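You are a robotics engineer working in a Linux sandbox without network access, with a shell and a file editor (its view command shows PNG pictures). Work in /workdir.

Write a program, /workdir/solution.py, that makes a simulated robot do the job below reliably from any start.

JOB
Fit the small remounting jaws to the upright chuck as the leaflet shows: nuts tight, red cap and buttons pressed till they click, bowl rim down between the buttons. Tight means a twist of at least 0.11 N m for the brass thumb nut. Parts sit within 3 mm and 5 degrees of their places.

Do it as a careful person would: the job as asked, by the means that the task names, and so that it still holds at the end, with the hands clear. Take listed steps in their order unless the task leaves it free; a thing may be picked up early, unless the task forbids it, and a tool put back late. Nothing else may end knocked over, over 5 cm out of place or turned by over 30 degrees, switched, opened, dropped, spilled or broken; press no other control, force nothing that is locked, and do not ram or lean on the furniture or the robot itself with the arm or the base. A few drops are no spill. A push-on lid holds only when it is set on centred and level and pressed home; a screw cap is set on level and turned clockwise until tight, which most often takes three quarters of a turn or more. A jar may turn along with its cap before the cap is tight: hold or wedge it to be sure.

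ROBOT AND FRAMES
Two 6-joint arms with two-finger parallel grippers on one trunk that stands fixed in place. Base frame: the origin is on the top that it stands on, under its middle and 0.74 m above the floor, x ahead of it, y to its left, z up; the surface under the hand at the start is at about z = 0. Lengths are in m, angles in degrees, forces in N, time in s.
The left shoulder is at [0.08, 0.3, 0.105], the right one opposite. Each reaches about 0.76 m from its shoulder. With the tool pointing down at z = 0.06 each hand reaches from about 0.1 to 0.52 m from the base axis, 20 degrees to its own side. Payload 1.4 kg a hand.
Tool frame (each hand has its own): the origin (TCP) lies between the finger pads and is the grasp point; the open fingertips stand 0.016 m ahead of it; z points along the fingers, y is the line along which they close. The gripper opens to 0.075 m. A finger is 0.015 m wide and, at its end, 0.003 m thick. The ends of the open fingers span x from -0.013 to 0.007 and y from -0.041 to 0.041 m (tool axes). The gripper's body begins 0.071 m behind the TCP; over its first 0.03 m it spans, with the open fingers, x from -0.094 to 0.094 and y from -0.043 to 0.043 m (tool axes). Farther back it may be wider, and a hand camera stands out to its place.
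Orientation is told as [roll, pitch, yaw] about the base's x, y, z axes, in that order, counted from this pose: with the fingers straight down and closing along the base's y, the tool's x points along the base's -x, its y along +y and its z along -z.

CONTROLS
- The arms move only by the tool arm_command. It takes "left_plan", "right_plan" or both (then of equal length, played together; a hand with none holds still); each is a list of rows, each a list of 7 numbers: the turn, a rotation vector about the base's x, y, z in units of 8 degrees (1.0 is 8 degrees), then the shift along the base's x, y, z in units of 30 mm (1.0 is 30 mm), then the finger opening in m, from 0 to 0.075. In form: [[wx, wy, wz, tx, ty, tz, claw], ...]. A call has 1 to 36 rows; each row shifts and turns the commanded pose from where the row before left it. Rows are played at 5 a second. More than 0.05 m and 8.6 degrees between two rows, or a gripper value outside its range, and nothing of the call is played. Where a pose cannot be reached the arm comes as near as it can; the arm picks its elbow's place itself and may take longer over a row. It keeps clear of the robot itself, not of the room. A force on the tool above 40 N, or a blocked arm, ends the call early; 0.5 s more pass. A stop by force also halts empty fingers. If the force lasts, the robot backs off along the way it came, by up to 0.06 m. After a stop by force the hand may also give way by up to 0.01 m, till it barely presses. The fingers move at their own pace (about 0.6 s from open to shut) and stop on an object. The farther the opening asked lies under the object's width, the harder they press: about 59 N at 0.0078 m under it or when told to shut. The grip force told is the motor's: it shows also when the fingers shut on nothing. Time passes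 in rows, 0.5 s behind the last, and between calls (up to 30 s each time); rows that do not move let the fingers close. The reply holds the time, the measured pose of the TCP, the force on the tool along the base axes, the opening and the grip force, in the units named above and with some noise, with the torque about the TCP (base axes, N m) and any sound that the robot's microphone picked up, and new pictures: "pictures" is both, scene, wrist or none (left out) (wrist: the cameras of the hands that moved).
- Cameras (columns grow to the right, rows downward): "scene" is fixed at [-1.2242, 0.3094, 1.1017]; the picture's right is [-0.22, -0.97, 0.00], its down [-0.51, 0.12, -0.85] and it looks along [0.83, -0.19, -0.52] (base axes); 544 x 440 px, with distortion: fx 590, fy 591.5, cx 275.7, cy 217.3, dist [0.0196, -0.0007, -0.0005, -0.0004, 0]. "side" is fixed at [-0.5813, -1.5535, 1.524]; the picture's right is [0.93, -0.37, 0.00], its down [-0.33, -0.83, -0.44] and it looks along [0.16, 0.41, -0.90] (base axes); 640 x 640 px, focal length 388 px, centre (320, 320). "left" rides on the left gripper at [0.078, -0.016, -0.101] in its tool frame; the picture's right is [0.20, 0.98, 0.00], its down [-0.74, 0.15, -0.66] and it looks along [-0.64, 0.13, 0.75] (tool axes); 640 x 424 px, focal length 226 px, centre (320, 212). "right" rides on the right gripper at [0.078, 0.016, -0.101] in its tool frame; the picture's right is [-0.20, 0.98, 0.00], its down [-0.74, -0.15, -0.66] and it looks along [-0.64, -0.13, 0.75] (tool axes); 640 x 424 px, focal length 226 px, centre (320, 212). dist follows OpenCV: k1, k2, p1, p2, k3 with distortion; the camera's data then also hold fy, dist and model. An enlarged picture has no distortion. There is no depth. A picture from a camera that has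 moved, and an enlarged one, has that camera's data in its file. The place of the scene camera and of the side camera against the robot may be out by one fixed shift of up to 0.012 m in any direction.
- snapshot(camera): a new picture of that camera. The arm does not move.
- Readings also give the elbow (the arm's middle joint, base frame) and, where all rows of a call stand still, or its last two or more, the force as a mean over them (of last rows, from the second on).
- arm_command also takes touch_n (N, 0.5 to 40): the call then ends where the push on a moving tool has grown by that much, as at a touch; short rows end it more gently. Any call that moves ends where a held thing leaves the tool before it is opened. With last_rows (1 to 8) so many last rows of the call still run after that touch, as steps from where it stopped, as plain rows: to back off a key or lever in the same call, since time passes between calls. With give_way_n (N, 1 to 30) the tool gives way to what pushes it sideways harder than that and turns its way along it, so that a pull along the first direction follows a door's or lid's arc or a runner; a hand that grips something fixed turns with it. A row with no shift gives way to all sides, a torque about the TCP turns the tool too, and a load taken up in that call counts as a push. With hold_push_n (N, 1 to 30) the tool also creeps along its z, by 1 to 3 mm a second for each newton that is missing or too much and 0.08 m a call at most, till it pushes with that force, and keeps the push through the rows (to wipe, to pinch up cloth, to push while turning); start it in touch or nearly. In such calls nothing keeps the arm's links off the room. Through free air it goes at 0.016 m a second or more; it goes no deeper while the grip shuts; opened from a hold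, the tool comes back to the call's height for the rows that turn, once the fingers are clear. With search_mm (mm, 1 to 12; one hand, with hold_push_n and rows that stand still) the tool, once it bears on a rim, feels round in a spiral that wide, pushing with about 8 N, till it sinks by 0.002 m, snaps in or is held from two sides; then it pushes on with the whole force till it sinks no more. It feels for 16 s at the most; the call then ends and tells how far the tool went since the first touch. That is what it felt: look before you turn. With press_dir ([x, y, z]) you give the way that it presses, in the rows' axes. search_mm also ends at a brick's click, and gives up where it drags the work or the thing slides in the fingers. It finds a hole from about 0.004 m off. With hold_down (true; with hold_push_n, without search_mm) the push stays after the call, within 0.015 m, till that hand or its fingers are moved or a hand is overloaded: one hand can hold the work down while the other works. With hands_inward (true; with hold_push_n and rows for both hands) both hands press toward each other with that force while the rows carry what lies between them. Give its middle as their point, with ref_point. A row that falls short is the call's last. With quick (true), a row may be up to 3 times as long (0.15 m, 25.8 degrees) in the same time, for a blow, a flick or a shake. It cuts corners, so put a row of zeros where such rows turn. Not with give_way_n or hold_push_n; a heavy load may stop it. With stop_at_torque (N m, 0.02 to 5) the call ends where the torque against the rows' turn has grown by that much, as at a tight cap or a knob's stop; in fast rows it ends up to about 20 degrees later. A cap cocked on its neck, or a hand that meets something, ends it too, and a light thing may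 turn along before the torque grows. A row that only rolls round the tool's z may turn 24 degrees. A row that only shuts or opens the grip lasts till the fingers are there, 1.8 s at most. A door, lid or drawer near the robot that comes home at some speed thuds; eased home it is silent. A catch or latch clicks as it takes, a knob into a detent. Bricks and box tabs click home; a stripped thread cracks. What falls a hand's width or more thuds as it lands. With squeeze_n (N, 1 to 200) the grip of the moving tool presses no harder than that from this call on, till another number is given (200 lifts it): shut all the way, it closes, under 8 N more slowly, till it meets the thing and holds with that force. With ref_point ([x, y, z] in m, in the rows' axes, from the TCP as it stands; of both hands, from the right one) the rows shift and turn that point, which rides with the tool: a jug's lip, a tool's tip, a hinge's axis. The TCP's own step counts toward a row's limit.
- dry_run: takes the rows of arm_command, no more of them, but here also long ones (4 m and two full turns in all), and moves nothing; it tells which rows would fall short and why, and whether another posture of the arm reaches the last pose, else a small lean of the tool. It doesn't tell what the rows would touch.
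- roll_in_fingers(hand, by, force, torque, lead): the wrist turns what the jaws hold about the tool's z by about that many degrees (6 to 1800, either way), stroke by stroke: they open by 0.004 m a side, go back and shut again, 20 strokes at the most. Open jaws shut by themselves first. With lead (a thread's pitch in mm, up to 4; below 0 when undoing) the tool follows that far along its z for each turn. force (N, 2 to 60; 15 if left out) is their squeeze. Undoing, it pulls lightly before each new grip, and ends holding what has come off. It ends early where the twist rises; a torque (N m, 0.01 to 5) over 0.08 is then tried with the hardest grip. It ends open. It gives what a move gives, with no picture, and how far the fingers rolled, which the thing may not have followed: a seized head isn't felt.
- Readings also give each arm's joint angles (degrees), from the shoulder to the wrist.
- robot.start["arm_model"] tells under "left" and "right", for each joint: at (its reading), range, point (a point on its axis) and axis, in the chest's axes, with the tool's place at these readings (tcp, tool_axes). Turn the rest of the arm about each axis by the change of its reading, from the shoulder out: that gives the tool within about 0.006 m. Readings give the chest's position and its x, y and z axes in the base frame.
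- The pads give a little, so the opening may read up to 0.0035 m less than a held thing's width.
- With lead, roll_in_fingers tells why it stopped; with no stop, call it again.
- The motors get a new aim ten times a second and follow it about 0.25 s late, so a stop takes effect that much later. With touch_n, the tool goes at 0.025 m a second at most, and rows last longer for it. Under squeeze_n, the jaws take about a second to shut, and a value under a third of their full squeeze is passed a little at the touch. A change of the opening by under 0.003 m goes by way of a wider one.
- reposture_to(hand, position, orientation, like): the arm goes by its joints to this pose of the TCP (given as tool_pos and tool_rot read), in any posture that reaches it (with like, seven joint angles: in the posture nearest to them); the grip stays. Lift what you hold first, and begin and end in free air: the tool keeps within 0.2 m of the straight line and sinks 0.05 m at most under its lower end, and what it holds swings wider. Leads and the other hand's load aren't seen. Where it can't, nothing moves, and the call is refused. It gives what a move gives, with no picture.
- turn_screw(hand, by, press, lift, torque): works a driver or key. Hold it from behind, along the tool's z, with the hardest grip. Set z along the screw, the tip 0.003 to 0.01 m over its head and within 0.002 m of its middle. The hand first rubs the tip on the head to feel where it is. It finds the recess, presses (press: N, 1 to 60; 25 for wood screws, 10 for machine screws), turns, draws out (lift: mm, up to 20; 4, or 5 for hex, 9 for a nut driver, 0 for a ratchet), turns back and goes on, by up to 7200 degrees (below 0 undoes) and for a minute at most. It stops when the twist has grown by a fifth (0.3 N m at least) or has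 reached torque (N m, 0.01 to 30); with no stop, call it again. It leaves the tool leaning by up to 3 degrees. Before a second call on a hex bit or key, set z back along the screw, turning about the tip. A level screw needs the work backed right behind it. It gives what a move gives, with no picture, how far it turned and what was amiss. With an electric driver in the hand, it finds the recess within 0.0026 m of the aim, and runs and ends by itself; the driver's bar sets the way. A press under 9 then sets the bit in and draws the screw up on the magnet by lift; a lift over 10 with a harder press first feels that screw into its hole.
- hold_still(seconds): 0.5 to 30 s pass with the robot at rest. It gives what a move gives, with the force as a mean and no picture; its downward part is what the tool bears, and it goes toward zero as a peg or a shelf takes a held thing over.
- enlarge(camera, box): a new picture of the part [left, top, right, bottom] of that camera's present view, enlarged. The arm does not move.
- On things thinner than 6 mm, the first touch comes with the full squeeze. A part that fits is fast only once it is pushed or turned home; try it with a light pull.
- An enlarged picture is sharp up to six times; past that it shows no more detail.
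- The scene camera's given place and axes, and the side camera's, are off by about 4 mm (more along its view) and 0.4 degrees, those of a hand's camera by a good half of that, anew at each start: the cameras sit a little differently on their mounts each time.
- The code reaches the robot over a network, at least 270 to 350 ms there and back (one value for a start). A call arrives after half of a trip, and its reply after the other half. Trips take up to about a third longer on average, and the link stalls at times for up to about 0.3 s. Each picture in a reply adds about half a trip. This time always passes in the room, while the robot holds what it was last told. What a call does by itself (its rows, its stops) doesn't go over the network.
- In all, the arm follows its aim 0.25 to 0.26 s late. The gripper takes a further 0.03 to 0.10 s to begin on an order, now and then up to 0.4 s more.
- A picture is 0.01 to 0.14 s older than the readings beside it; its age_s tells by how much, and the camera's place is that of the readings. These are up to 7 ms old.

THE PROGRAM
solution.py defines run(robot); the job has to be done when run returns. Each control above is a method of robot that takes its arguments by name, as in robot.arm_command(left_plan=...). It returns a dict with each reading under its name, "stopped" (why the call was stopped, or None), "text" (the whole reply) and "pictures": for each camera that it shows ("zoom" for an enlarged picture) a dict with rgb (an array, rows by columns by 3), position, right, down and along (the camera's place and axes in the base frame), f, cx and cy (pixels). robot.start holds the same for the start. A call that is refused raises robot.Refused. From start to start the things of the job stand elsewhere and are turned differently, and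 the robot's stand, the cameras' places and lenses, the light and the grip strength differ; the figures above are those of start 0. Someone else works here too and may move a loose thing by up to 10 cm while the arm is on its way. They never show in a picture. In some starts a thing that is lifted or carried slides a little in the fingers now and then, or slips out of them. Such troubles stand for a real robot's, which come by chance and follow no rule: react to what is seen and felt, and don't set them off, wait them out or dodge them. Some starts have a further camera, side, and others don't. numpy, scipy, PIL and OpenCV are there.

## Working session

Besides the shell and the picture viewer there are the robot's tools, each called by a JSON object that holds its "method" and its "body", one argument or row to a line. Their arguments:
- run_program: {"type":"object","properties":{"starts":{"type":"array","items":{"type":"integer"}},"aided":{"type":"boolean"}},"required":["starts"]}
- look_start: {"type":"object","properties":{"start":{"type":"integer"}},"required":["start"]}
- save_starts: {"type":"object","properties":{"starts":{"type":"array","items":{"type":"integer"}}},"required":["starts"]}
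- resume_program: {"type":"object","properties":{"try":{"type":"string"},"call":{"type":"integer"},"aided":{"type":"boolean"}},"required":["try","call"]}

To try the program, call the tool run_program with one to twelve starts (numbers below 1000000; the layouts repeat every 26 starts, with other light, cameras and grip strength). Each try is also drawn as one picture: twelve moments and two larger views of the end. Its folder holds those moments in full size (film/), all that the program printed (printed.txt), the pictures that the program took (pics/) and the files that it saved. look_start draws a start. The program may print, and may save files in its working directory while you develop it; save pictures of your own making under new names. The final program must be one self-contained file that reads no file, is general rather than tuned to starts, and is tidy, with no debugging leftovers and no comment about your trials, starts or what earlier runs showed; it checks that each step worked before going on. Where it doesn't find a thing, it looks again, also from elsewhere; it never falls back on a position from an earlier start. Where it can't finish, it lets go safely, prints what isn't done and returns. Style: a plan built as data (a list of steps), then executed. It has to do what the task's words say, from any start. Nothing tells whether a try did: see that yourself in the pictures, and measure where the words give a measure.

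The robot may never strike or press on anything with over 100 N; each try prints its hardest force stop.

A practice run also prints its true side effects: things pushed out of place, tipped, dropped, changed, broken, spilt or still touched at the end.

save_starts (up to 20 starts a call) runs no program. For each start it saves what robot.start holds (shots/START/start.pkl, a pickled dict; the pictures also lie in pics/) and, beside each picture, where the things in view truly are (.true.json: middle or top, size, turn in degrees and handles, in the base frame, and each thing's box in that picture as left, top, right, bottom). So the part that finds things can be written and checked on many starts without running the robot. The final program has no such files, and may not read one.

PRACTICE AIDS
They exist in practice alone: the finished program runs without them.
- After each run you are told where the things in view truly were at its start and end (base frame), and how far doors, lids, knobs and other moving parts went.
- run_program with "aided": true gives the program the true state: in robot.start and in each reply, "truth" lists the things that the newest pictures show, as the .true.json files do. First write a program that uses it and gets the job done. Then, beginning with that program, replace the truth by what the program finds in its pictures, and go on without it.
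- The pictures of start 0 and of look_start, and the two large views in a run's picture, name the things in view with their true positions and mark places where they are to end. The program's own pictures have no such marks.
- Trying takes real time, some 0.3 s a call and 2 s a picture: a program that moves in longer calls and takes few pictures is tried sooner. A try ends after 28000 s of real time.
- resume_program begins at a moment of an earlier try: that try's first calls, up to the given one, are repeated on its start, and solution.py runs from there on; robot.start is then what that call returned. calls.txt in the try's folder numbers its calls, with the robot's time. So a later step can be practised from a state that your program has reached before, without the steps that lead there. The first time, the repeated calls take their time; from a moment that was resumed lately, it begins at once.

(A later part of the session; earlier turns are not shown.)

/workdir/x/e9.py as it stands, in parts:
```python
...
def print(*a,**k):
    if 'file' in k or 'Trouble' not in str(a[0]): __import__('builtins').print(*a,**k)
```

View /workdir/v/end055.png

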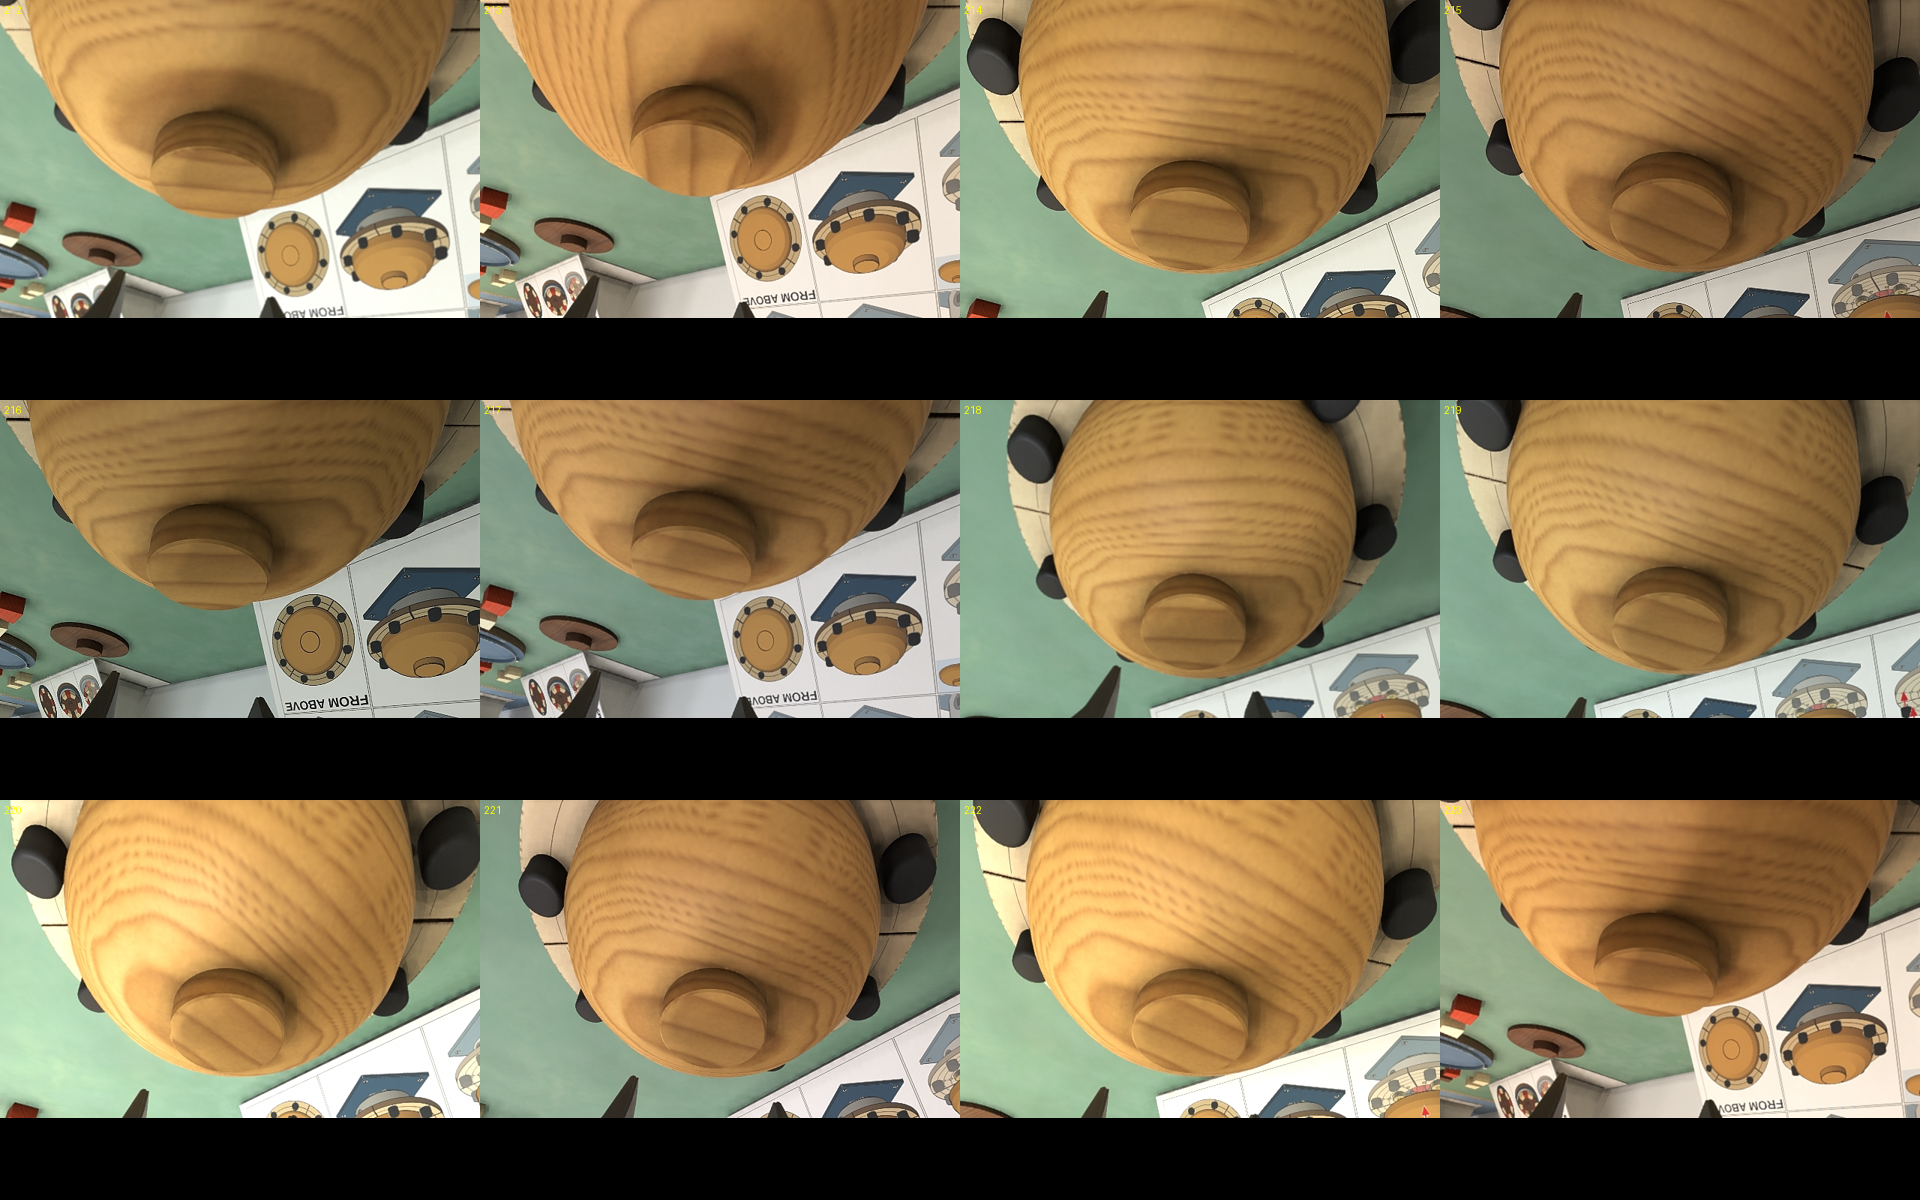

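```bash
cd /workdir && cat > t51.py <<'E'
import glob, sys
from PIL import Image, ImageDraw
d='runs/055_start216'
ps=sorted(glob.glob(d+'/pics/*.png'), key=lambda p:int(p.split('/')[-1].split('_')[0]))[-40:]
M=Image.new('RGB',(1920,1280))
for i,p in enumerate(ps):
    im=Image.open(p).convert('RGB'); im.thumbnail((240,250)); ImageDraw.Draw(im).text((4,4),p.split('/')[-1],fill='yellow')
    M.paste(im,((i%8)*240,(i//8)*170))
M.crop((0,0,1920,850)).save('v/last40.png')
E
python3 t51.py
```

```text
(no output)
```

View /workdir/v/last40.png

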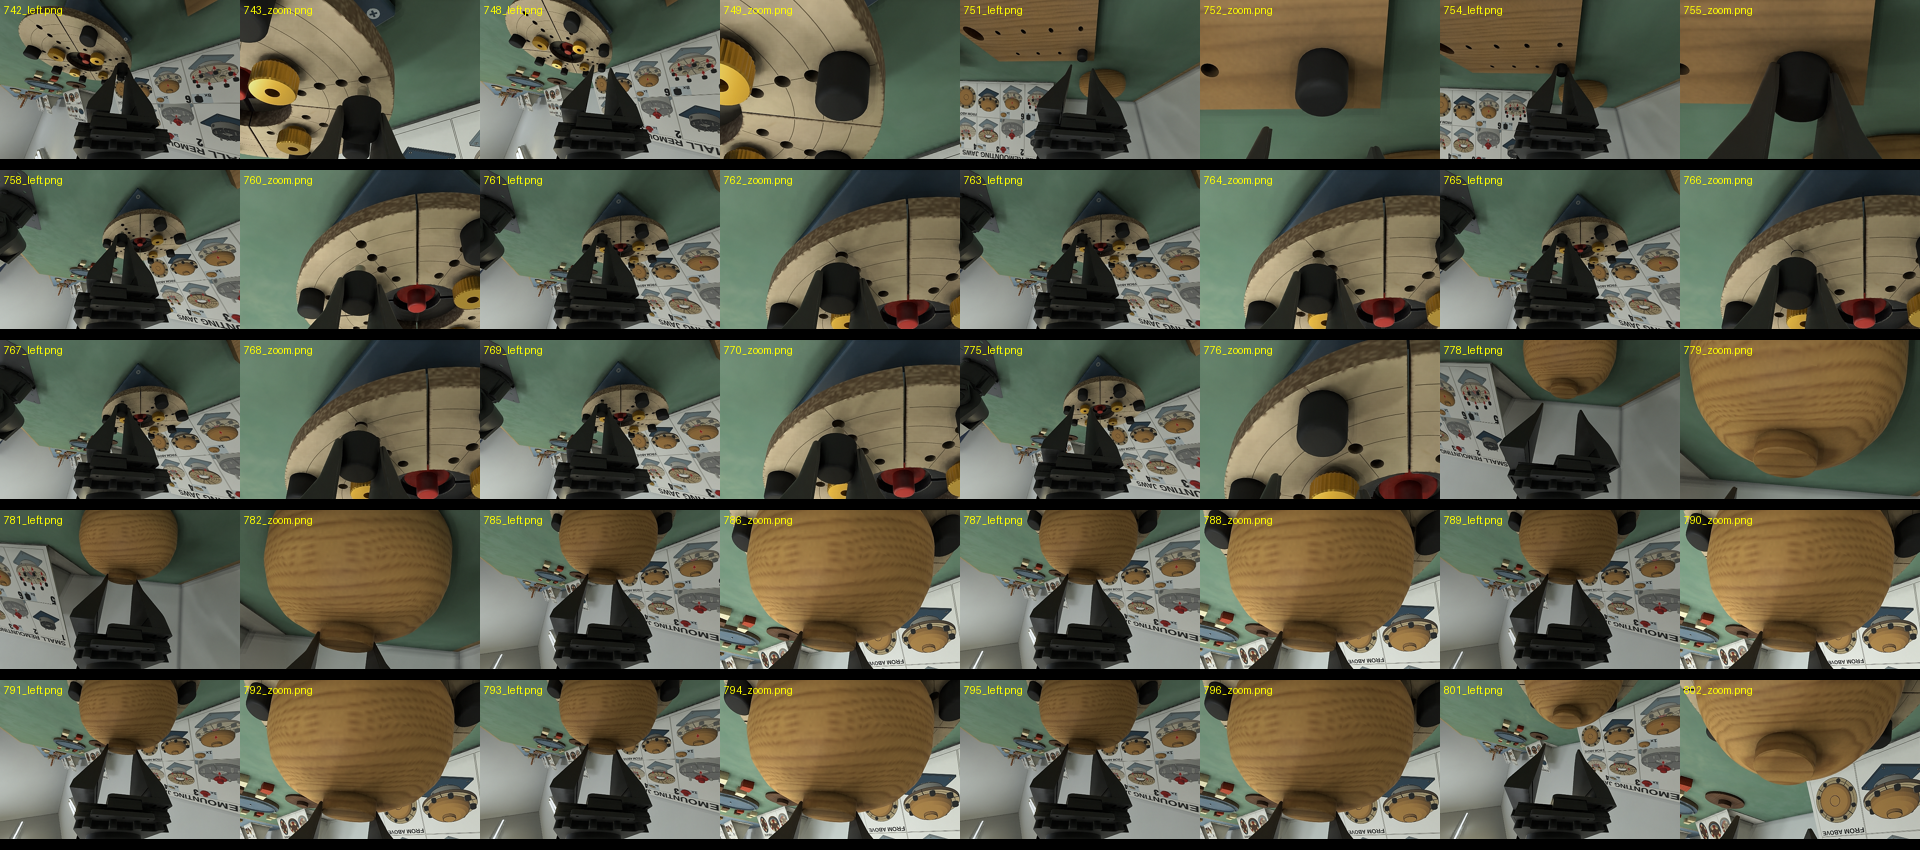

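```bash
cd /workdir && cat > t52.py <<'E'
import glob
from PIL import Image, ImageDraw
M=Image.new('RGB',(1920,1080))
num=lambda p:int(p.split('/')[-1].split('_')[0])
for i,d in enumerate(sorted(glob.glob('runs/055_*'))):
    ps=sorted([p for p in glob.glob(d+'/pics/*.png') if 'zoom' not in p], key=num)
    gaps=[ps[k] for k in range(1,len(ps)) if num(ps[k])-num(ps[k-1])>=6]
    p=gaps[-2]
    im=Image.open(p).convert('RGB').crop((160,0,560,300)).resize((480,360),Image.LANCZOS)
    ImageDraw.Draw(im).text((4,4),d[-3:]+' '+p.split('/')[-1],fill='yellow')
    M.paste(im,((i%4)*480,(i//4)*360))
M.save('v/before_bowl.png')
E
python3 t52.py
```

```text
(no output)
```

View /workdir/v/before_bowl.png

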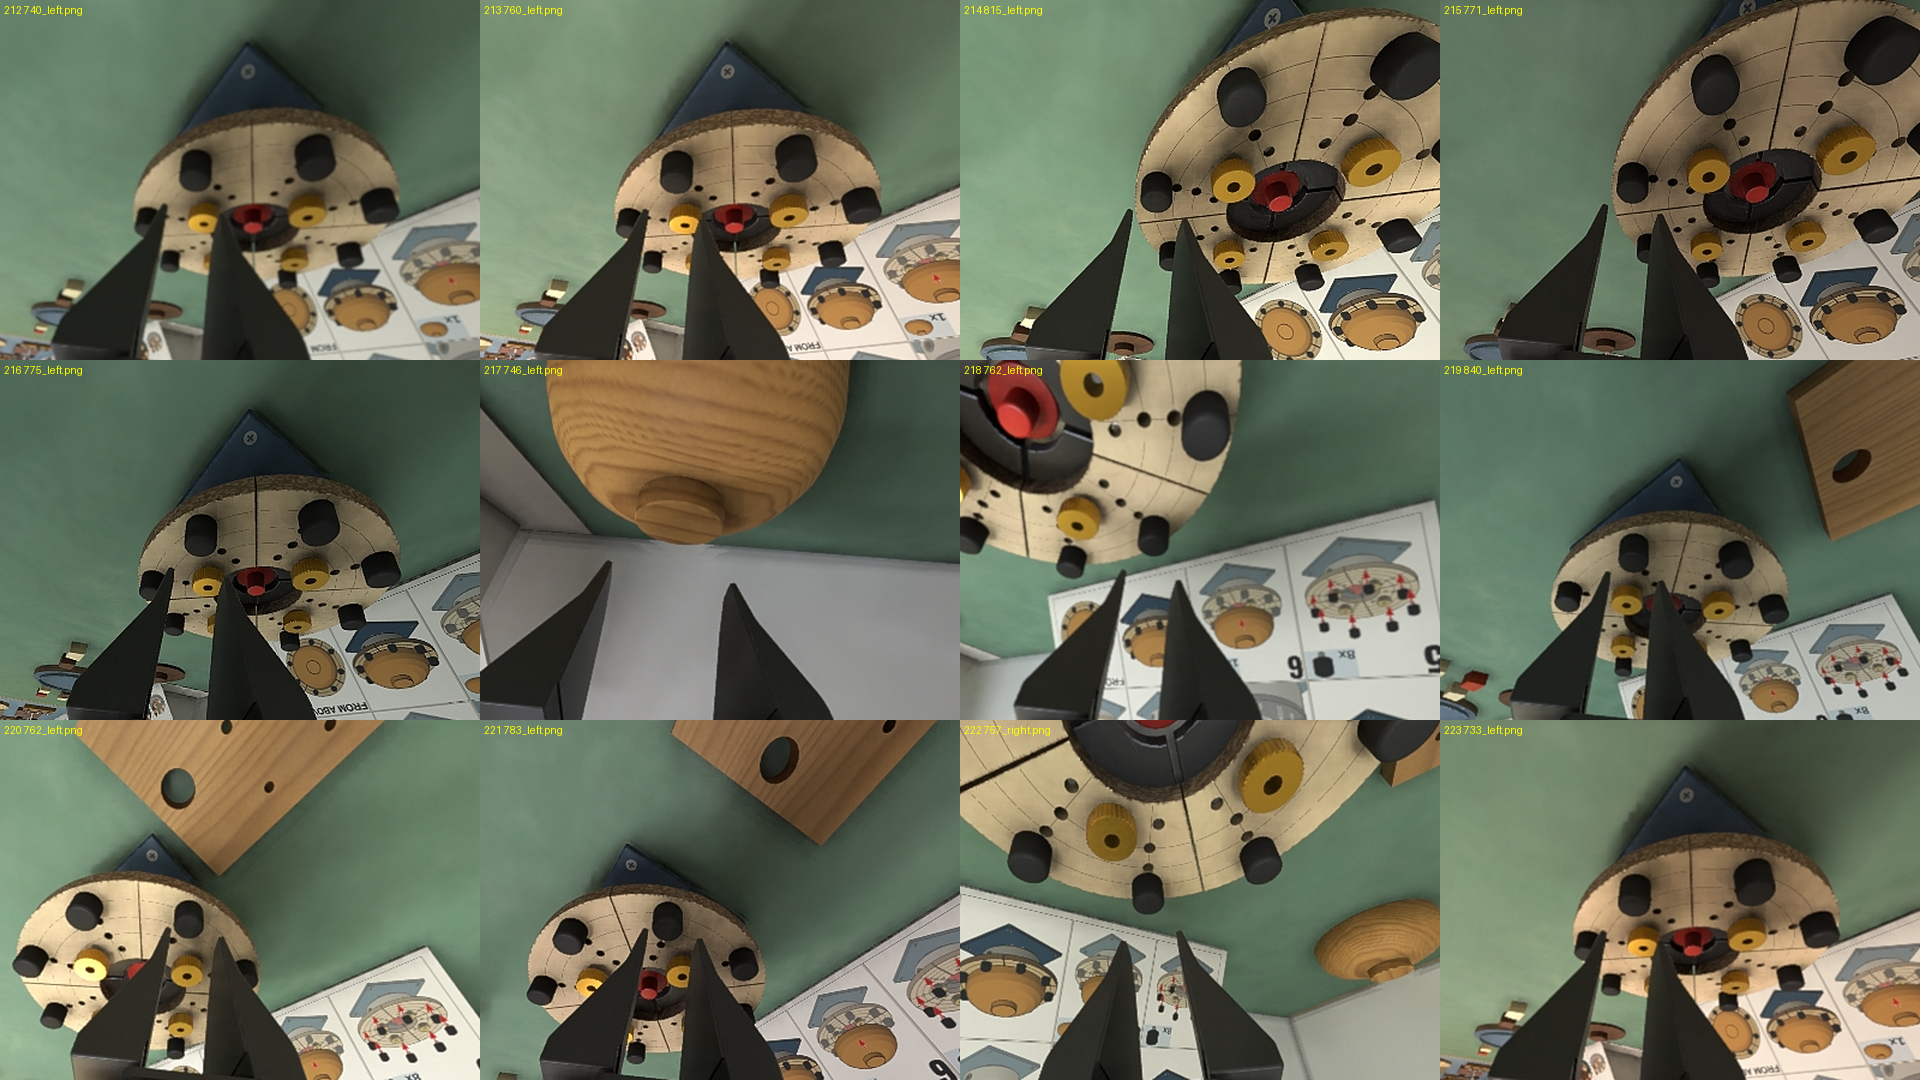

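```bash
cd /workdir; ls runs/055_start217/pics/*.png | tail -24 | xargs -n1 basename | tr '\n' ' '; python3 - <<'E'
import glob
from PIL import Image
num=lambda p:int(p.split('/')[-1].split('_')[0])
ps=sorted([p for p in glob.glob('runs/055_start217/pics/*.png') if 'zoom' not in p], key=num)
gaps=[ps[k] for k in range(1,len(ps)) if num(ps[k])-num(ps[k-1])>=6]
print(gaps[-3]); Image.open(gaps[-3]).save('v/b217.png')
E
```

```text
725_left.png 726_zoom.png 734_left.png 735_zoom.png 738_right.png 739_zoom.png 746_left.png 747_zoom.png 749_left.png 750_zoom.png 753_left.png 754_zoom.png 755_left.png 756_zoom.png 757_left.png 758_zoom.png 759_left.png 760_zoom.png 761_left.png 762_zoom.png 763_left.png 764_zoom.png 770_left.png 771_zoom.png runs/055_start217/pics/734_left.png
```

View /workdir/v/b217.png

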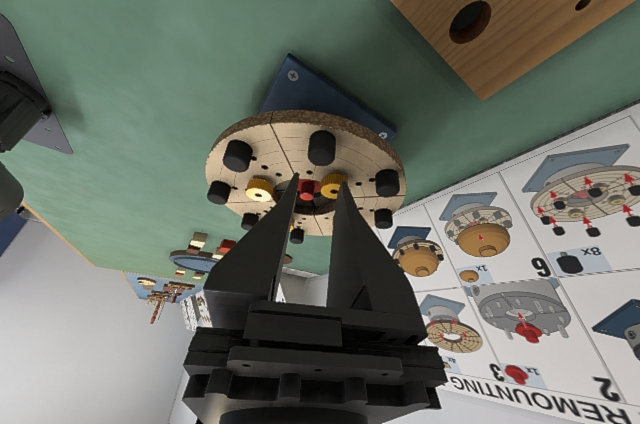

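{"method": "run_program", "body": {
  "starts": [224,225,226,227,228,229,230,231,232,233,234,235]
}}

```text
start 224: the program ran to its end; ended at 1394 s after 730 calls; force stops 0; side effects: none; picture: runs/056_start224/film.png
truly, at the start (base frame, m): small plywood quarter middle [0.126, -0.01, 0.006], turned -118.0 degrees; small plywood quarter middle [0.482, 0.15, 0.006], turned -94.0 degrees; small plywood quarter middle [0.217, 0.269, 0.006], turned 176.0 degrees; small plywood quarter middle [0.47, 0.417, 0.006], turned -82.0 degrees; rough ash bowl middle [0.574, 0.625, 0.032], turned -101.0 degrees; red dust cap middle [0.343, 0.422, 0.023], turned -56.0 degrees; brass thumb nut middle [0.204, 0.553, 0.025], turned 145.0 degrees; black jaw button middle [0.248, 0.562, 0.021], turned -56.0 degrees; black jaw button middle [0.283, 0.585, 0.021], turned -56.0 degrees; brass thumb nut middle [0.237, 0.503, 0.025], turned -56.0 degrees; black jaw button middle [0.272, 0.527, 0.021], turned -56.0 degrees; brass thumb nut middle [0.261, 0.468, 0.025], turned -56.0 degrees; black jaw button middle [0.296, 0.492, 0.021], turned -56.0 degrees; brass thumb nut middle [0.284, 0.434, 0.025], turned -56.0 degrees; black jaw button middle [0.319, 0.457, 0.021], turned -56.0 degrees; maple wedge middle [0.363, -0.3, 0.012], turned -90.0 degrees
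truly, at the end (base frame, m): small plywood quarter middle [0.348, 0.298, 0.078], turned 0.0 degrees; small plywood quarter middle [0.406, 0.24, 0.078], turned -90.0 degrees; small plywood quarter middle [0.29, 0.24, 0.078], turned 90.0 degrees; small plywood quarter middle [0.348, 0.182, 0.078], turned 180.0 degrees; rough ash bowl middle [0.347, 0.24, 0.116], turned -161.0 degrees; black jaw button middle [0.378, 0.166, 0.087], turned -140.0 degrees; black jaw button middle [0.378, 0.314, 0.087], turned -93.0 degrees; black jaw button middle [0.317, 0.166, 0.087], turned -108.0 degrees; black jaw button middle [0.317, 0.314, 0.087], turned -78.0 degrees
Trouble: the left hand doesn't get to its place
Trouble: the left hand doesn't get to its place
All steps are done.

start 225: the program ran to its end; ended at 1397 s after 750 calls; force stops 0; side effects: none; picture: runs/056_start225/film.png
truly, at the start (base frame, m): small plywood quarter middle [0.151, -0.145, 0.006], turned -141.0 degrees; small plywood quarter middle [0.471, -0.151, 0.006], turned -93.0 degrees; small plywood quarter middle [0.494, -0.325, 0.006], turned -97.0 degrees; small plywood quarter middle [0.424, 0.049, 0.006], turned -78.0 degrees; rough ash bowl middle [0.539, 0.246, 0.032], turned -84.0 degrees; red dust cap middle [0.283, -0.029, 0.023], turned -87.0 degrees; brass thumb nut middle [0.232, 0.137, 0.025], turned -87.0 degrees; black jaw button middle [0.274, 0.139, 0.021], turned -87.0 degrees; black jaw button middle [0.316, 0.141, 0.021], turned -87.0 degrees; brass thumb nut middle [0.235, 0.095, 0.025], turned -87.0 degrees; black jaw button middle [0.276, 0.097, 0.021], turned -87.0 degrees; black jaw button middle [0.318, 0.1, 0.021], turned -87.0 degrees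; brass thumb nut middle [0.237, 0.053, 0.025], turned -87.0 degrees; black jaw button middle [0.279, 0.055, 0.021], turned -87.0 degrees; black jaw button middle [0.321, 0.058, 0.021], turned -87.0 degrees; brass thumb nut middle [0.239, 0.011, 0.025], turned -87.0 degrees
truly, at the end (base frame, m): small plywood quarter middle [0.348, -0.218, 0.078], turned 180.0 degrees; small plywood quarter middle [0.406, -0.16, 0.078], turned -90.0 degrees; small plywood quarter middle [0.29, -0.16, 0.078], turned 90.0 degrees; small plywood quarter middle [0.348, -0.102, 0.078], turned 0.0 degrees; rough ash bowl middle [0.348, -0.159, 0.116], turned -145.0 degrees; red dust cap middle [0.348, -0.16, 0.069], turned -101.0 degrees; brass thumb nut middle [0.394, -0.16, 0.091], turned -107.0 degrees; black jaw button middle [0.378, -0.086, 0.087], turned -110.0 degrees; black jaw button middle [0.317, -0.086, 0.087], turned -110.0 degrees; brass thumb nut middle [0.302, -0.16, 0.091], turned -96.0 degrees; black jaw button middle [0.422, -0.13, 0.087], turned -126.0 degrees; black jaw button middle [0.422, -0.191, 0.087], turned -141.0 degrees; brass thumb nut middle [0.348, -0.206, 0.091], turned -111.0 degrees; black jaw button middle [0.274, -0.191, 0.087], turned -110.0 degrees; brass thumb nut middle [0.348, -0.114, 0.091], turned -93.0 degrees; black jaw button middle [0.317, -0.234, 0.087], turned -125.0 degrees
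All steps are done.

start 226: the program ran to its end; ended at 1394 s after 753 calls; force stops 0; side effects: none; picture: runs/056_start226/film.png
truly, at the start (base frame, m): small plywood quarter middle [0.126, -0.099, 0.006], turned 95.0 degrees; small plywood quarter middle [0.321, -0.134, 0.006], turned -101.0 degrees; small plywood quarter middle [0.474, -0.165, 0.006], turned -89.0 degrees; small plywood quarter middle [0.496, 0.143, 0.006], turned -88.0 degrees; rough ash bowl middle [0.555, 0.428, 0.032], turned -114.0 degrees; black jaw button middle [0.31, 0.262, 0.021], turned -62.0 degrees; black jaw button middle [0.33, 0.224, 0.021], turned -62.0 degrees; padauk wedge middle [0.363, -0.415, 0.012], turned -90.0 degrees; button board middle [0.273, 0.242, 0.009], turned -62.0 degrees; maple wedge middle [0.293, -0.415, 0.012], turned -90.0 degrees; walnut floor disc middle [0.503, -0.45, 0.012], turned -90.0 degrees; maple wedge middle [0.363, -0.5, 0.012], turned -90.0 degrees; walnut wedge middle [0.293, -0.5, 0.012], turned -90.0 degrees; leaflet middle [0.648, 0.048, 0.133], turned -89.0 degrees
truly, at the end (base frame, m): small plywood quarter middle [0.29, 0.04, 0.078], turned 90.0 degrees; small plywood quarter middle [0.348, -0.018, 0.078], turned -179.0 degrees; small plywood quarter middle [0.406, 0.04, 0.078], turned -89.0 degrees; small plywood quarter middle [0.348, 0.098, 0.078], turned 0.0 degrees; rough ash bowl middle [0.349, 0.041, 0.116], turned 157.0 degrees; black jaw button middle [0.378, 0.114, 0.087], turned -114.0 degrees; black jaw button middle [0.421, 0.071, 0.087], turned -113.0 degrees; black jaw button middle [0.274, 0.01, 0.087], turned -115.0 degrees; black jaw button middle [0.318, -0.034, 0.087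], turned -99.0 degrees
Trouble: the right hand stopped: stopped in row 7 (right hand): the held thing left the tool; the commanded pose is now the measured one
All steps are done.

start 227: the program ran to its end; ended at 1402 s after 762 calls; force stops 0; side effects: none; picture: runs/056_start227/film.png
truly, at the start (base frame, m): small plywood quarter middle [0.252, -0.322, 0.006], turned 23.0 degrees; small plywood quarter middle [0.388, -0.376, 0.006], turned -94.0 degrees; small plywood quarter middle [0.485, -0.353, 0.006], turned -90.0 degrees; small plywood quarter middle [0.17, 0.077, 0.006], turned 156.0 degrees; rough ash bowl middle [0.563, 0.222, 0.032], turned -80.0 degrees; red dust cap middle [0.361, 0.025, 0.023], turned -88.0 degrees; brass thumb nut middle [0.292, 0.202, 0.025], turned -1.0 degrees; black jaw button middle [0.354, 0.193, 0.021], turned -88.0 degrees; black jaw button middle [0.396, 0.195, 0.021], turned -88.0 degrees; brass thumb nut middle [0.314, 0.149, 0.025], turned -88.0 degrees; black jaw button middle [0.356, 0.151, 0.021], turned -88.0 degrees; black jaw button middle [0.398, 0.153, 0.021], turned -88.0 degrees; brass thumb nut middle [0.315, 0.107, 0.025], turned -88.0 degrees; black jaw button middle [0.357, 0.109, 0.021], turned -88.0 degrees; black jaw button middle [0.399, 0.111, 0.021], turned -88.0 degrees; brass thumb nut middle [0.302, 0.054, 0.025], turned -103.0 degrees
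truly, at the end (base frame, m): small plywood quarter middle [0.348, -0.102, 0.078], turned 0.0 degrees; small plywood quarter middle [0.406, -0.16, 0.078], turned -90.0 degrees; small plywood quarter middle [0.348, -0.218, 0.078], turned 180.0 degrees; small plywood quarter middle [0.29, -0.16, 0.078], turned 90.0 degrees; rough ash bowl middle [0.349, -0.162, 0.116], turned -126.0 degrees; black jaw button middle [0.274, -0.129, 0.087], turned -128.0 degrees; black jaw button middle [0.379, -0.086, 0.087], turned -109.0 degrees; black jaw button middle [0.422, -0.191, 0.087], turned -142.0 degrees; black jaw button middle [0.317, -0.086, 0.087], turned -128.0 degrees; black jaw button middle [0.378, -0.234, 0.087], turned -158.0 degrees; black jaw button middle [0.422, -0.129, 0.087], turned -142.0 degrees; black jaw button middle [0.274, -0.19, 0.087], turned -113.0 degrees; black jaw button middle [0.317, -0.234, 0.087], turned -142.0 degrees
Trouble: a button is not where it was
Trouble: a button is not where it was
All steps are done.

start 228: the program ran to its end; ended at 1319 s after 694 calls; force stops 0; side effects: none; picture: runs/056_start228/film.png
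truly, at the start (base frame, m): small plywood quarter middle [0.165, -0.216, 0.006], turned 2.0 degrees; small plywood quarter middle [0.148, -0.405, 0.006], turned -10.0 degrees; small plywood quarter middle [0.355, -0.388, 0.006], turned 119.0 degrees; small plywood quarter middle [0.396, 0.132, 0.006], turned -91.0 degrees; rough ash bowl middle [0.572, 0.218, 0.032], turned -102.0 degrees; leaflet middle [0.643, -0.16, 0.133], turned -90.0 degrees; button board middle [0.239, 0.034, 0.009], turned -106.0 degrees; padauk wedge middle [0.363, -0.615, 0.012], turned -90.0 degrees; maple wedge middle [0.293, -0.615, 0.012], turned -90.0 degrees; walnut floor disc middle [0.503, -0.65, 0.012], turned -90.0 degrees; maple wedge middle [0.363, -0.7, 0.012], turned -90.0 degrees; walnut wedge middle [0.293, -0.7, 0.012], turned -90.0 degrees
truly, at the end (base frame, m): small plywood quarter middle [0.29, -0.16, 0.078], turned 90.0 degrees; small plywood quarter middle [0.406, -0.16, 0.078], turned -90.0 degrees; small plywood quarter middle [0.348, -0.218, 0.078], turned 180.0 degrees; small plywood quarter middle [0.348, -0.102, 0.078], turned 0.0 degrees; rough ash bowl middle [0.348, -0.16, 0.116], turned -148.0 degrees; black jaw button middle [0.422, -0.129, 0.087], turned -144.0 degrees; black jaw button middle [0.317, -0.234, 0.087], turned -160.0 degrees
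Trouble: a quarter has turned in the fingers
All steps are done.

start 229: the program ran to its end; ended at 1599 s after 867 calls; force stops 0; side effects: none; picture: runs/056_start229/film.png
truly, at the start (base frame, m): small plywood quarter middle [0.058, -0.167, 0.006], turned -168.0 degrees; small plywood quarter middle [0.312, -0.298, 0.006], turned -66.0 degrees; small plywood quarter middle [0.434, -0.295, 0.006], turned -96.0 degrees; small plywood quarter middle [0.426, 0.068, 0.006], turned -93.0 degrees; rough ash bowl middle [0.47, 0.304, 0.032], turned -55.0 degrees; red dust cap middle [0.257, 0.024, 0.023], turned -83.0 degrees; brass thumb nut middle [0.195, 0.186, 0.025], turned -83.0 degrees; black jaw button middle [0.237, 0.191, 0.021], turned -83.0 degrees; black jaw button middle [0.279, 0.196, 0.021], turned -83.0 degrees; brass thumb nut middle [0.2, 0.144, 0.025], turned -83.0 degrees; black jaw button middle [0.242, 0.149, 0.021], turned -83.0 degrees; black jaw button middle [0.284, 0.154, 0.021], turned -83.0 degrees; brass thumb nut middle [0.205, 0.103, 0.025], turned -83.0 degrees; black jaw button middle [0.247, 0.108, 0.021], turned -83.0 degrees; black jaw button middle [0.289, 0.113, 0.021], turned -83.0 degrees; brass thumb nut middle [0.21, 0.061, 0.025], turned -83.0 degrees
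truly, at the end (base frame, m): small plywood quarter middle [0.298, -0.168, 0.078], turned 180.0 degrees; small plywood quarter middle [0.24, -0.11, 0.078], turned 90.0 degrees; small plywood quarter middle [0.298, -0.052, 0.078], turned 0.0 degrees; small plywood quarter middle [0.356, -0.11, 0.078], turned -90.0 degrees; rough ash bowl middle [0.297, -0.109, 0.116], turned -130.0 degrees; red dust cap middle [0.298, -0.11, 0.069], turned -111.0 degrees; brass thumb nut middle [0.252, -0.11, 0.091], turned -97.0 degrees; black jaw button middle [0.328, -0.036, 0.087], turned -104.0 degrees; black jaw button middle [0.224, -0.079, 0.087], turned -149.0 degrees; brass thumb nut middle [0.298, -0.156, 0.091], turned -54.0 degrees; black jaw button middle [0.267, -0.184, 0.087], turned -90.0 degrees; black jaw button middle [0.267, -0.036, 0.087], turned -134.0 degrees; brass thumb nut middle [0.344, -0.11, 0.091], turned -108.0 degrees; black jaw button middle [0.372, -0.14, 0.087], turned -120.0 degrees; black jaw button middle [0.224, -0.141, 0.087], turned -90.0 degrees; brass thumb nut middle [0.298, -0.064, 0.091], turned -124.0 degrees
Trouble: the right hand stopped: out of reach
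Trouble: the right hand can't get there
Trouble: the right hand can't get there
Trouble: the right hand stopped: out of reach
Trouble: the right hand can't get there
Trouble: the right hand can't get there
Trouble: the left hand can't get there
Trouble: the right hand can't get there
Trouble: the right hand can't get there
Trouble: the left hand can't get there
Trouble: the right hand stopped: out of reach
Trouble: the right hand stopped: out of reach
Trouble: the right hand stopped: out of reach
Trouble: the right hand stopped: out of reach
Trouble: the right hand stopped: out of reach
Trouble: the right hand stopped: out of reach
Trouble: the right hand stopped: out of reach
Trouble: the right hand stopped: out of reach
Trouble: the right hand stopped: out of reach
Trouble: the right hand stopped: out of reach
Trouble: the right hand stopped: out of reach
Trouble: the right hand stopped: out of reach
Trouble: the right hand stopped: out of reach
Trouble: the right hand stopped: out of reach
Trouble: the right hand stopped: out of reach
Trouble: the right hand stopped: out of reach
Trouble: the right hand stopped: out of reach
Trouble: the right hand stopped: out of reach
Trouble: the right hand stopped: out of reach
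Trouble: the right hand stopped: out of reach
Trouble: the right hand stopped: out of reach
Trouble: the right hand stopped: out of reach
Trouble: the right hand stopped: out of reach
Trouble: the right hand stopped: out of reach
Trouble: the right hand stopped: out of reach
Trouble: the right hand stopped: out of reach
Trouble: the right hand stopped: out of reach
Trouble: a quarter has turned in the fingers
Trouble: a bowl is not where it was
All steps are done.

start 230: the program ran to its end; ended at 1428 s after 733 calls; force stops 0; side effects: none; picture: runs/056_start230/film.png
truly, at the start (base frame, m): small plywood quarter middle [0.301, -0.333, 0.006], turned -71.0 degrees; small plywood quarter middle [0.463, 0.034, 0.006], turned -88.0 degrees; small plywood quarter middle [0.455, -0.302, 0.006], turned -68.0 degrees; small plywood quarter middle [0.204, -0.095, 0.006], turned -91.0 degrees; rough ash bowl middle [0.575, 0.294, 0.032], turned 44.0 degrees; red dust cap middle [0.252, 0.122, 0.023], turned -122.0 degrees; brass thumb nut middle [0.305, 0.287, 0.025], turned -122.0 degrees; black jaw button middle [0.341, 0.264, 0.021], turned -122.0 degrees; black jaw button middle [0.376, 0.242, 0.021], turned -122.0 degrees; brass thumb nut middle [0.283, 0.251, 0.025], turned -122.0 degrees; black jaw button middle [0.318, 0.229, 0.021], turned -122.0 degrees; black jaw button middle [0.354, 0.206, 0.021], turned -122.0 degrees; brass thumb nut middle [0.261, 0.215, 0.025], turned -122.0 degrees; black jaw button middle [0.296, 0.193, 0.021], turned -122.0 degrees; black jaw button middle [0.332, 0.171, 0.021], turned -122.0 degrees; brass thumb nut middle [0.227, 0.18, 0.025], turned 96.0 degrees
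truly, at the end (base frame, m): small plywood quarter middle [0.29, -0.06, 0.078], turned 90.0 degrees; small plywood quarter middle [0.348, -0.002, 0.078], turned 1.0 degrees; small plywood quarter middle [0.406, -0.059, 0.078], turned -89.0 degrees; small plywood quarter middle [0.348, -0.118, 0.078], turned -180.0 degrees; rough ash bowl middle [0.347, -0.059, 0.116], turned 0.0 degrees; red dust cap middle [0.348, -0.06, 0.069], turned -151.0 degrees; brass thumb nut middle [0.394, -0.06, 0.091], turned 177.0 degrees; black jaw button middle [0.318, -0.134, 0.087], turned -158.0 degrees; black jaw button middle [0.421, -0.029, 0.087], turned -143.0 degrees; brass thumb nut middle [0.302, -0.06, 0.091], turned -141.0 degrees; black jaw button middle [0.274, -0.091, 0.087], turned -173.0 degrees; black jaw button middle [0.317, 0.013, 0.087], turned -158.0 degrees; brass thumb nut middle [0.348, -0.014, 0.091], turned -113.0 degrees; black jaw button middle [0.378, 0.014, 0.087], turned -128.0 degrees; black jaw button middle [0.274, -0.03, 0.087], turned -143.0 degrees; brass thumb nut middle [0.348, -0.106, 0.091], turned 73.0 degrees
Trouble: the chuck doesn't show as it should
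Trouble: the right hand stopped: stopped in row 7 (right hand): the held thing left the tool; the commanded pose is now the measured one
All steps are done.

start 231: the program ran to its end; ended at 1381 s after 776 calls; force stops 0; side effects: none; picture: runs/056_start231/film.png
truly, at the start (base frame, m): small plywood quarter middle [0.183, -0.215, 0.006], turned -128.0 degrees; small plywood quarter middle [0.391, -0.198, 0.006], turned -74.0 degrees; small plywood quarter middle [0.147, -0.007, 0.006], turned 132.0 degrees; small plywood quarter middle [0.479, 0.174, 0.006], turned -95.0 degrees; rough ash bowl middle [0.523, 0.446, 0.032], turned -98.0 degrees; black jaw button middle [0.302, 0.367, 0.021], turned -99.0 degrees; black jaw button middle [0.344, 0.36, 0.021], turned -99.0 degrees; black jaw button middle [0.295, 0.326, 0.021], turned -99.0 degrees; black jaw button middle [0.337, 0.319, 0.021], turned -99.0 degrees; black jaw button middle [0.33, 0.277, 0.021], turned -99.0 degrees; black jaw button middle [0.323, 0.236, 0.021], turned -99.0 degrees; button board middle [0.289, 0.284, 0.009], turned -99.0 degrees; padauk wedge middle [0.363, -0.415, 0.012], turned -90.0 degrees; maple wedge middle [0.293, -0.415, 0.012], turned -90.0 degrees; walnut floor disc middle [0.503, -0.45, 0.012], turned -90.0 degrees; maple wedge middle [0.363, -0.5, 0.012], turned -90.0 degrees
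truly, at the end (base frame, m): small plywood quarter middle [0.406, 0.04, 0.078], turned -89.0 degrees; small plywood quarter middle [0.348, -0.018, 0.078], turned -179.0 degrees; small plywood quarter middle [0.29, 0.04, 0.078], turned 90.0 degrees; small plywood quarter middle [0.348, 0.098, 0.078], turned 0.0 degrees; rough ash bowl middle [0.348, 0.041, 0.116], turned -97.0 degrees; black jaw button middle [0.421, 0.071, 0.087], turned -150.0 degrees; black jaw button middle [0.318, -0.034, 0.087], turned -166.0 degrees; black jaw button middle [0.378, 0.114, 0.087], turned -136.0 degrees; black jaw button middle [0.379, -0.033, 0.087], turned -151.0 degrees; black jaw button middle [0.274, 0.01, 0.087], turned -152.0 degrees; black jaw button middle [0.317, 0.114, 0.087], turned -136.0 degrees; black jaw button middle [0.422, 0.01, 0.087], turned -121.0 degrees
Trouble: a quarter is not where it was
All steps are done.

start 232: the program ran to its end; ended at 1493 s after 769 calls; force stops 0; side effects: none; picture: runs/056_start232/film.png
truly, at the start (base frame, m): small plywood quarter middle [0.232, -0.104, 0.006], turned 19.0 degrees; small plywood quarter middle [0.323, -0.331, 0.006], turned 119.0 degrees; small plywood quarter middle [0.469, -0.233, 0.006], turned -90.0 degrees; small plywood quarter middle [0.472, 0.007, 0.006], turned -98.0 degrees; rough ash bowl middle [0.593, 0.212, 0.032], turned -83.0 degrees; red dust cap middle [0.347, 0.039, 0.023], turned -64.0 degrees; brass thumb nut middle [0.235, 0.172, 0.025], turned -64.0 degrees; black jaw button middle [0.273, 0.19, 0.021], turned -64.0 degrees; black jaw button middle [0.31, 0.209, 0.021], turned -64.0 degrees; brass thumb nut middle [0.253, 0.134, 0.025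], turned -64.0 degrees; black jaw button middle [0.291, 0.153, 0.021], turned -64.0 degrees; black jaw button middle [0.329, 0.171, 0.021], turned -64.0 degrees; brass thumb nut middle [0.272, 0.096, 0.025], turned -64.0 degrees; black jaw button middle [0.31, 0.115, 0.021], turned -64.0 degrees; black jaw button middle [0.347, 0.133, 0.021], turned -64.0 degrees; brass thumb nut middle [0.29, 0.059, 0.025], turned -64.0 degrees
truly, at the end (base frame, m): small plywood quarter middle [0.348, -0.102, 0.078], turned 0.0 degrees; small plywood quarter middle [0.348, -0.218, 0.078], turned 180.0 degrees; small plywood quarter middle [0.29, -0.16, 0.078], turned 90.0 degrees; small plywood quarter middle [0.406, -0.16, 0.078], turned -89.0 degrees; rough ash bowl middle [0.348, -0.161, 0.116], turned -143.0 degrees; black jaw button middle [0.317, -0.086, 0.087], turned -101.0 degrees; black jaw button middle [0.378, -0.086, 0.087], turned -85.0 degrees; black jaw button middle [0.421, -0.129, 0.087], turned -116.0 degrees; black jaw button middle [0.274, -0.129, 0.087], turned -116.0 degrees; black jaw button middle [0.422, -0.19, 0.087], turned -116.0 degrees; black jaw button middle [0.317, -0.234, 0.087], turned -116.0 degrees; black jaw button middle [0.274, -0.191, 0.087], turned -116.0 degrees; black jaw button middle [0.379, -0.234, 0.087], turned -131.0 degrees
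Trouble: a cap is not where it was
All steps are done.

start 233: the program ran to its end; ended at 1390 s after 731 calls; force stops 0; side effects: none; picture: runs/056_start233/film.png
truly, at the start (base frame, m): small plywood quarter middle [0.487, -0.06, 0.006], turned -96.0 degrees; small plywood quarter middle [0.292, -0.267, 0.006], turned -85.0 degrees; small plywood quarter middle [0.43, -0.424, 0.006], turned 50.0 degrees; small plywood quarter middle [0.488, 0.101, 0.006], turned -93.0 degrees; rough ash bowl middle [0.584, 0.283, 0.032], turned -37.0 degrees; red dust cap middle [0.287, 0.068, 0.023], turned -112.0 degrees; brass thumb nut middle [0.312, 0.24, 0.025], turned -112.0 degrees; black jaw button middle [0.35, 0.224, 0.021], turned -112.0 degrees; black jaw button middle [0.389, 0.208, 0.021], turned -112.0 degrees; brass thumb nut middle [0.296, 0.201, 0.025], turned -112.0 degrees; black jaw button middle [0.335, 0.185, 0.021], turned -112.0 degrees; black jaw button middle [0.373, 0.169, 0.021], turned -112.0 degrees; brass thumb nut middle [0.28, 0.162, 0.025], turned -112.0 degrees; black jaw button middle [0.319, 0.146, 0.021], turned -112.0 degrees; black jaw button middle [0.358, 0.13, 0.021], turned -112.0 degrees; brass thumb nut middle [0.264, 0.123, 0.025], turned -112.0 degrees
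truly, at the end (base frame, m): small plywood quarter middle [0.348, -0.168, 0.078], turned -180.0 degrees; small plywood quarter middle [0.406, -0.11, 0.078], turned -89.0 degrees; small plywood quarter middle [0.29, -0.11, 0.078], turned 90.0 degrees; small plywood quarter middle [0.348, -0.052, 0.078], turned 0.0 degrees; rough ash bowl middle [0.348, -0.109, 0.116], turned -82.0 degrees; red dust cap middle [0.348, -0.11, 0.069], turned -140.0 degrees; brass thumb nut middle [0.348, -0.064, 0.091], turned -120.0 degrees; black jaw button middle [0.378, -0.036, 0.087], turned -117.0 degrees; black jaw button middle [0.274, -0.141, 0.087], turned -164.0 degrees; brass thumb nut middle [0.302, -0.11, 0.091], turned -137.0 degrees; black jaw button middle [0.317, -0.036, 0.087], turned -148.0 degrees; black jaw button middle [0.274, -0.08, 0.087], turned -164.0 degrees; brass thumb nut middle [0.394, -0.11, 0.091], turned -122.0 degrees; black jaw button middle [0.422, -0.14, 0.087], turned -148.0 degrees; black jaw button middle [0.421, -0.079, 0.087], turned -133.0 degrees; brass thumb nut middle [0.348, -0.156, 0.091], turned -118.0 degrees
Trouble: a button has turned in the fingers
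Trouble: the chuck doesn't show as it should
All steps are done.

start 234: the program ran to its end; ended at 1482 s after 742 calls; force stops 0; side effects: none; picture: runs/056_start234/film.png
truly, at the start (base frame, m): small plywood quarter middle [0.195, -0.218, 0.006], turned 64.0 degrees; small plywood quarter middle [0.458, -0.229, 0.006], turned -166.0 degrees; small plywood quarter middle [0.37, -0.392, 0.006], turned -125.0 degrees; small plywood quarter middle [0.467, -0.008, 0.006], turned -83.0 degrees; rough ash bowl middle [0.49, 0.256, 0.032], turned -92.0 degrees; red dust cap middle [0.314, 0.051, 0.023], turned -84.0 degrees; black jaw button middle [0.338, 0.222, 0.021], turned -84.0 degrees; black jaw button middle [0.342, 0.18, 0.021], turned -84.0 degrees; black jaw button middle [0.347, 0.139, 0.021], turned -84.0 degrees; black jaw button middle [0.351, 0.097, 0.021], turned -84.0 degrees; button board middle [0.305, 0.134, 0.009], turned -84.0 degrees; leaflet middle [0.643, -0.16, 0.133], turned -90.0 degrees; padauk wedge middle [0.363, -0.615, 0.012], turned -90.0 degrees; maple wedge middle [0.293, -0.615, 0.012], turned -90.0 degrees; walnut floor disc middle [0.503, -0.65, 0.012], turned -90.0 degrees; maple wedge middle [0.363, -0.7, 0.012], turned -90.0 degrees
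truly, at the end (base frame, m): small plywood quarter middle [0.29, -0.16, 0.078], turned 90.0 degrees; small plywood quarter middle [0.406, -0.16, 0.078], turned -89.0 degrees; small plywood quarter middle [0.348, -0.218, 0.078], turned 180.0 degrees; small plywood quarter middle [0.348, -0.102, 0.078], turned 0.0 degrees; rough ash bowl middle [0.347, -0.16, 0.116], turned -136.0 degrees; red dust cap middle [0.348, -0.16, 0.069], turned -67.0 degrees; black jaw button middle [0.317, -0.234, 0.087], turned -104.0 degrees; black jaw button middle [0.379, -0.086, 0.087], turned -105.0 degrees; black jaw button middle [0.274, -0.19, 0.087], turned -105.0 degrees; black jaw button middle [0.421, -0.129, 0.087], turned -105.0 degrees
Trouble: a nut is not where it was
All steps are done.

start 235: the program ran to its end; ended at 1327 s after 672 calls; force stops 0; side effects: none; picture: runs/056_start235/film.png
truly, at the start (base frame, m): small plywood quarter middle [0.166, -0.14, 0.006], turned 163.0 degrees; small plywood quarter middle [0.272, -0.35, 0.006], turned -108.0 degrees; small plywood quarter middle [0.413, -0.425, 0.006], turned 75.0 degrees; small plywood quarter middle [0.49, 0.021, 0.006], turned -90.0 degrees; rough ash bowl middle [0.557, 0.211, 0.032], turned -79.0 degrees; black jaw button middle [0.329, 0.142, 0.021], turned -80.0 degrees; black jaw button middle [0.371, 0.15, 0.021], turned -80.0 degrees; brass thumb nut middle [0.295, 0.094, 0.025], turned -80.0 degrees; black jaw button middle [0.337, 0.101, 0.021], turned -80.0 degrees; black jaw button middle [0.378, 0.108, 0.021], turned -80.0 degrees; brass thumb nut middle [0.303, 0.052, 0.025], turned -80.0 degrees; black jaw button middle [0.344, 0.06, 0.021], turned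 -80.0 degrees; black jaw button middle [0.385, 0.067, 0.021], turned -80.0 degrees; brass thumb nut middle [0.304, -0.007, 0.025], turned 6.0 degrees; black jaw button middle [0.351, 0.018, 0.021], turned -80.0 degrees; button board middle [0.344, 0.06, 0.009], turned -80.0 degrees
truly, at the end (base frame, m): small plywood quarter middle [0.406, -0.16, 0.078], turned -90.0 degrees; small plywood quarter middle [0.348, -0.102, 0.078], turned 0.0 degrees; small plywood quarter middle [0.29, -0.16, 0.078], turned 90.0 degrees; small plywood quarter middle [0.348, -0.218, 0.078], turned -180.0 degrees; rough ash bowl middle [0.349, -0.16, 0.116], turned -125.0 degrees; black jaw button middle [0.317, -0.086, 0.087], turned -103.0 degrees; black jaw button middle [0.274, -0.129, 0.087], turned -119.0 degrees; brass thumb nut middle [0.348, -0.114, 0.091], turned -88.0 degrees; black jaw button middle [0.378, -0.086, 0.087], turned -104.0 degrees; black jaw button middle [0.422, -0.191, 0.087], turned -119.0 degrees; brass thumb nut middle [0.394, -0.16, 0.091], turned -93.0 degrees; black jaw button middle [0.379, -0.234, 0.087], turned -134.0 degrees; black jaw button middle [0.422, -0.129, 0.087], turned -104.0 degrees; brass thumb nut middle [0.348, -0.206, 0.091], turned -19.0 degrees; black jaw button middle [0.274, -0.191, 0.087], turned -89.0 degrees; black jaw button middle [0.318, -0.234, 0.087], turned -103.0 degrees
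All steps are done.
```

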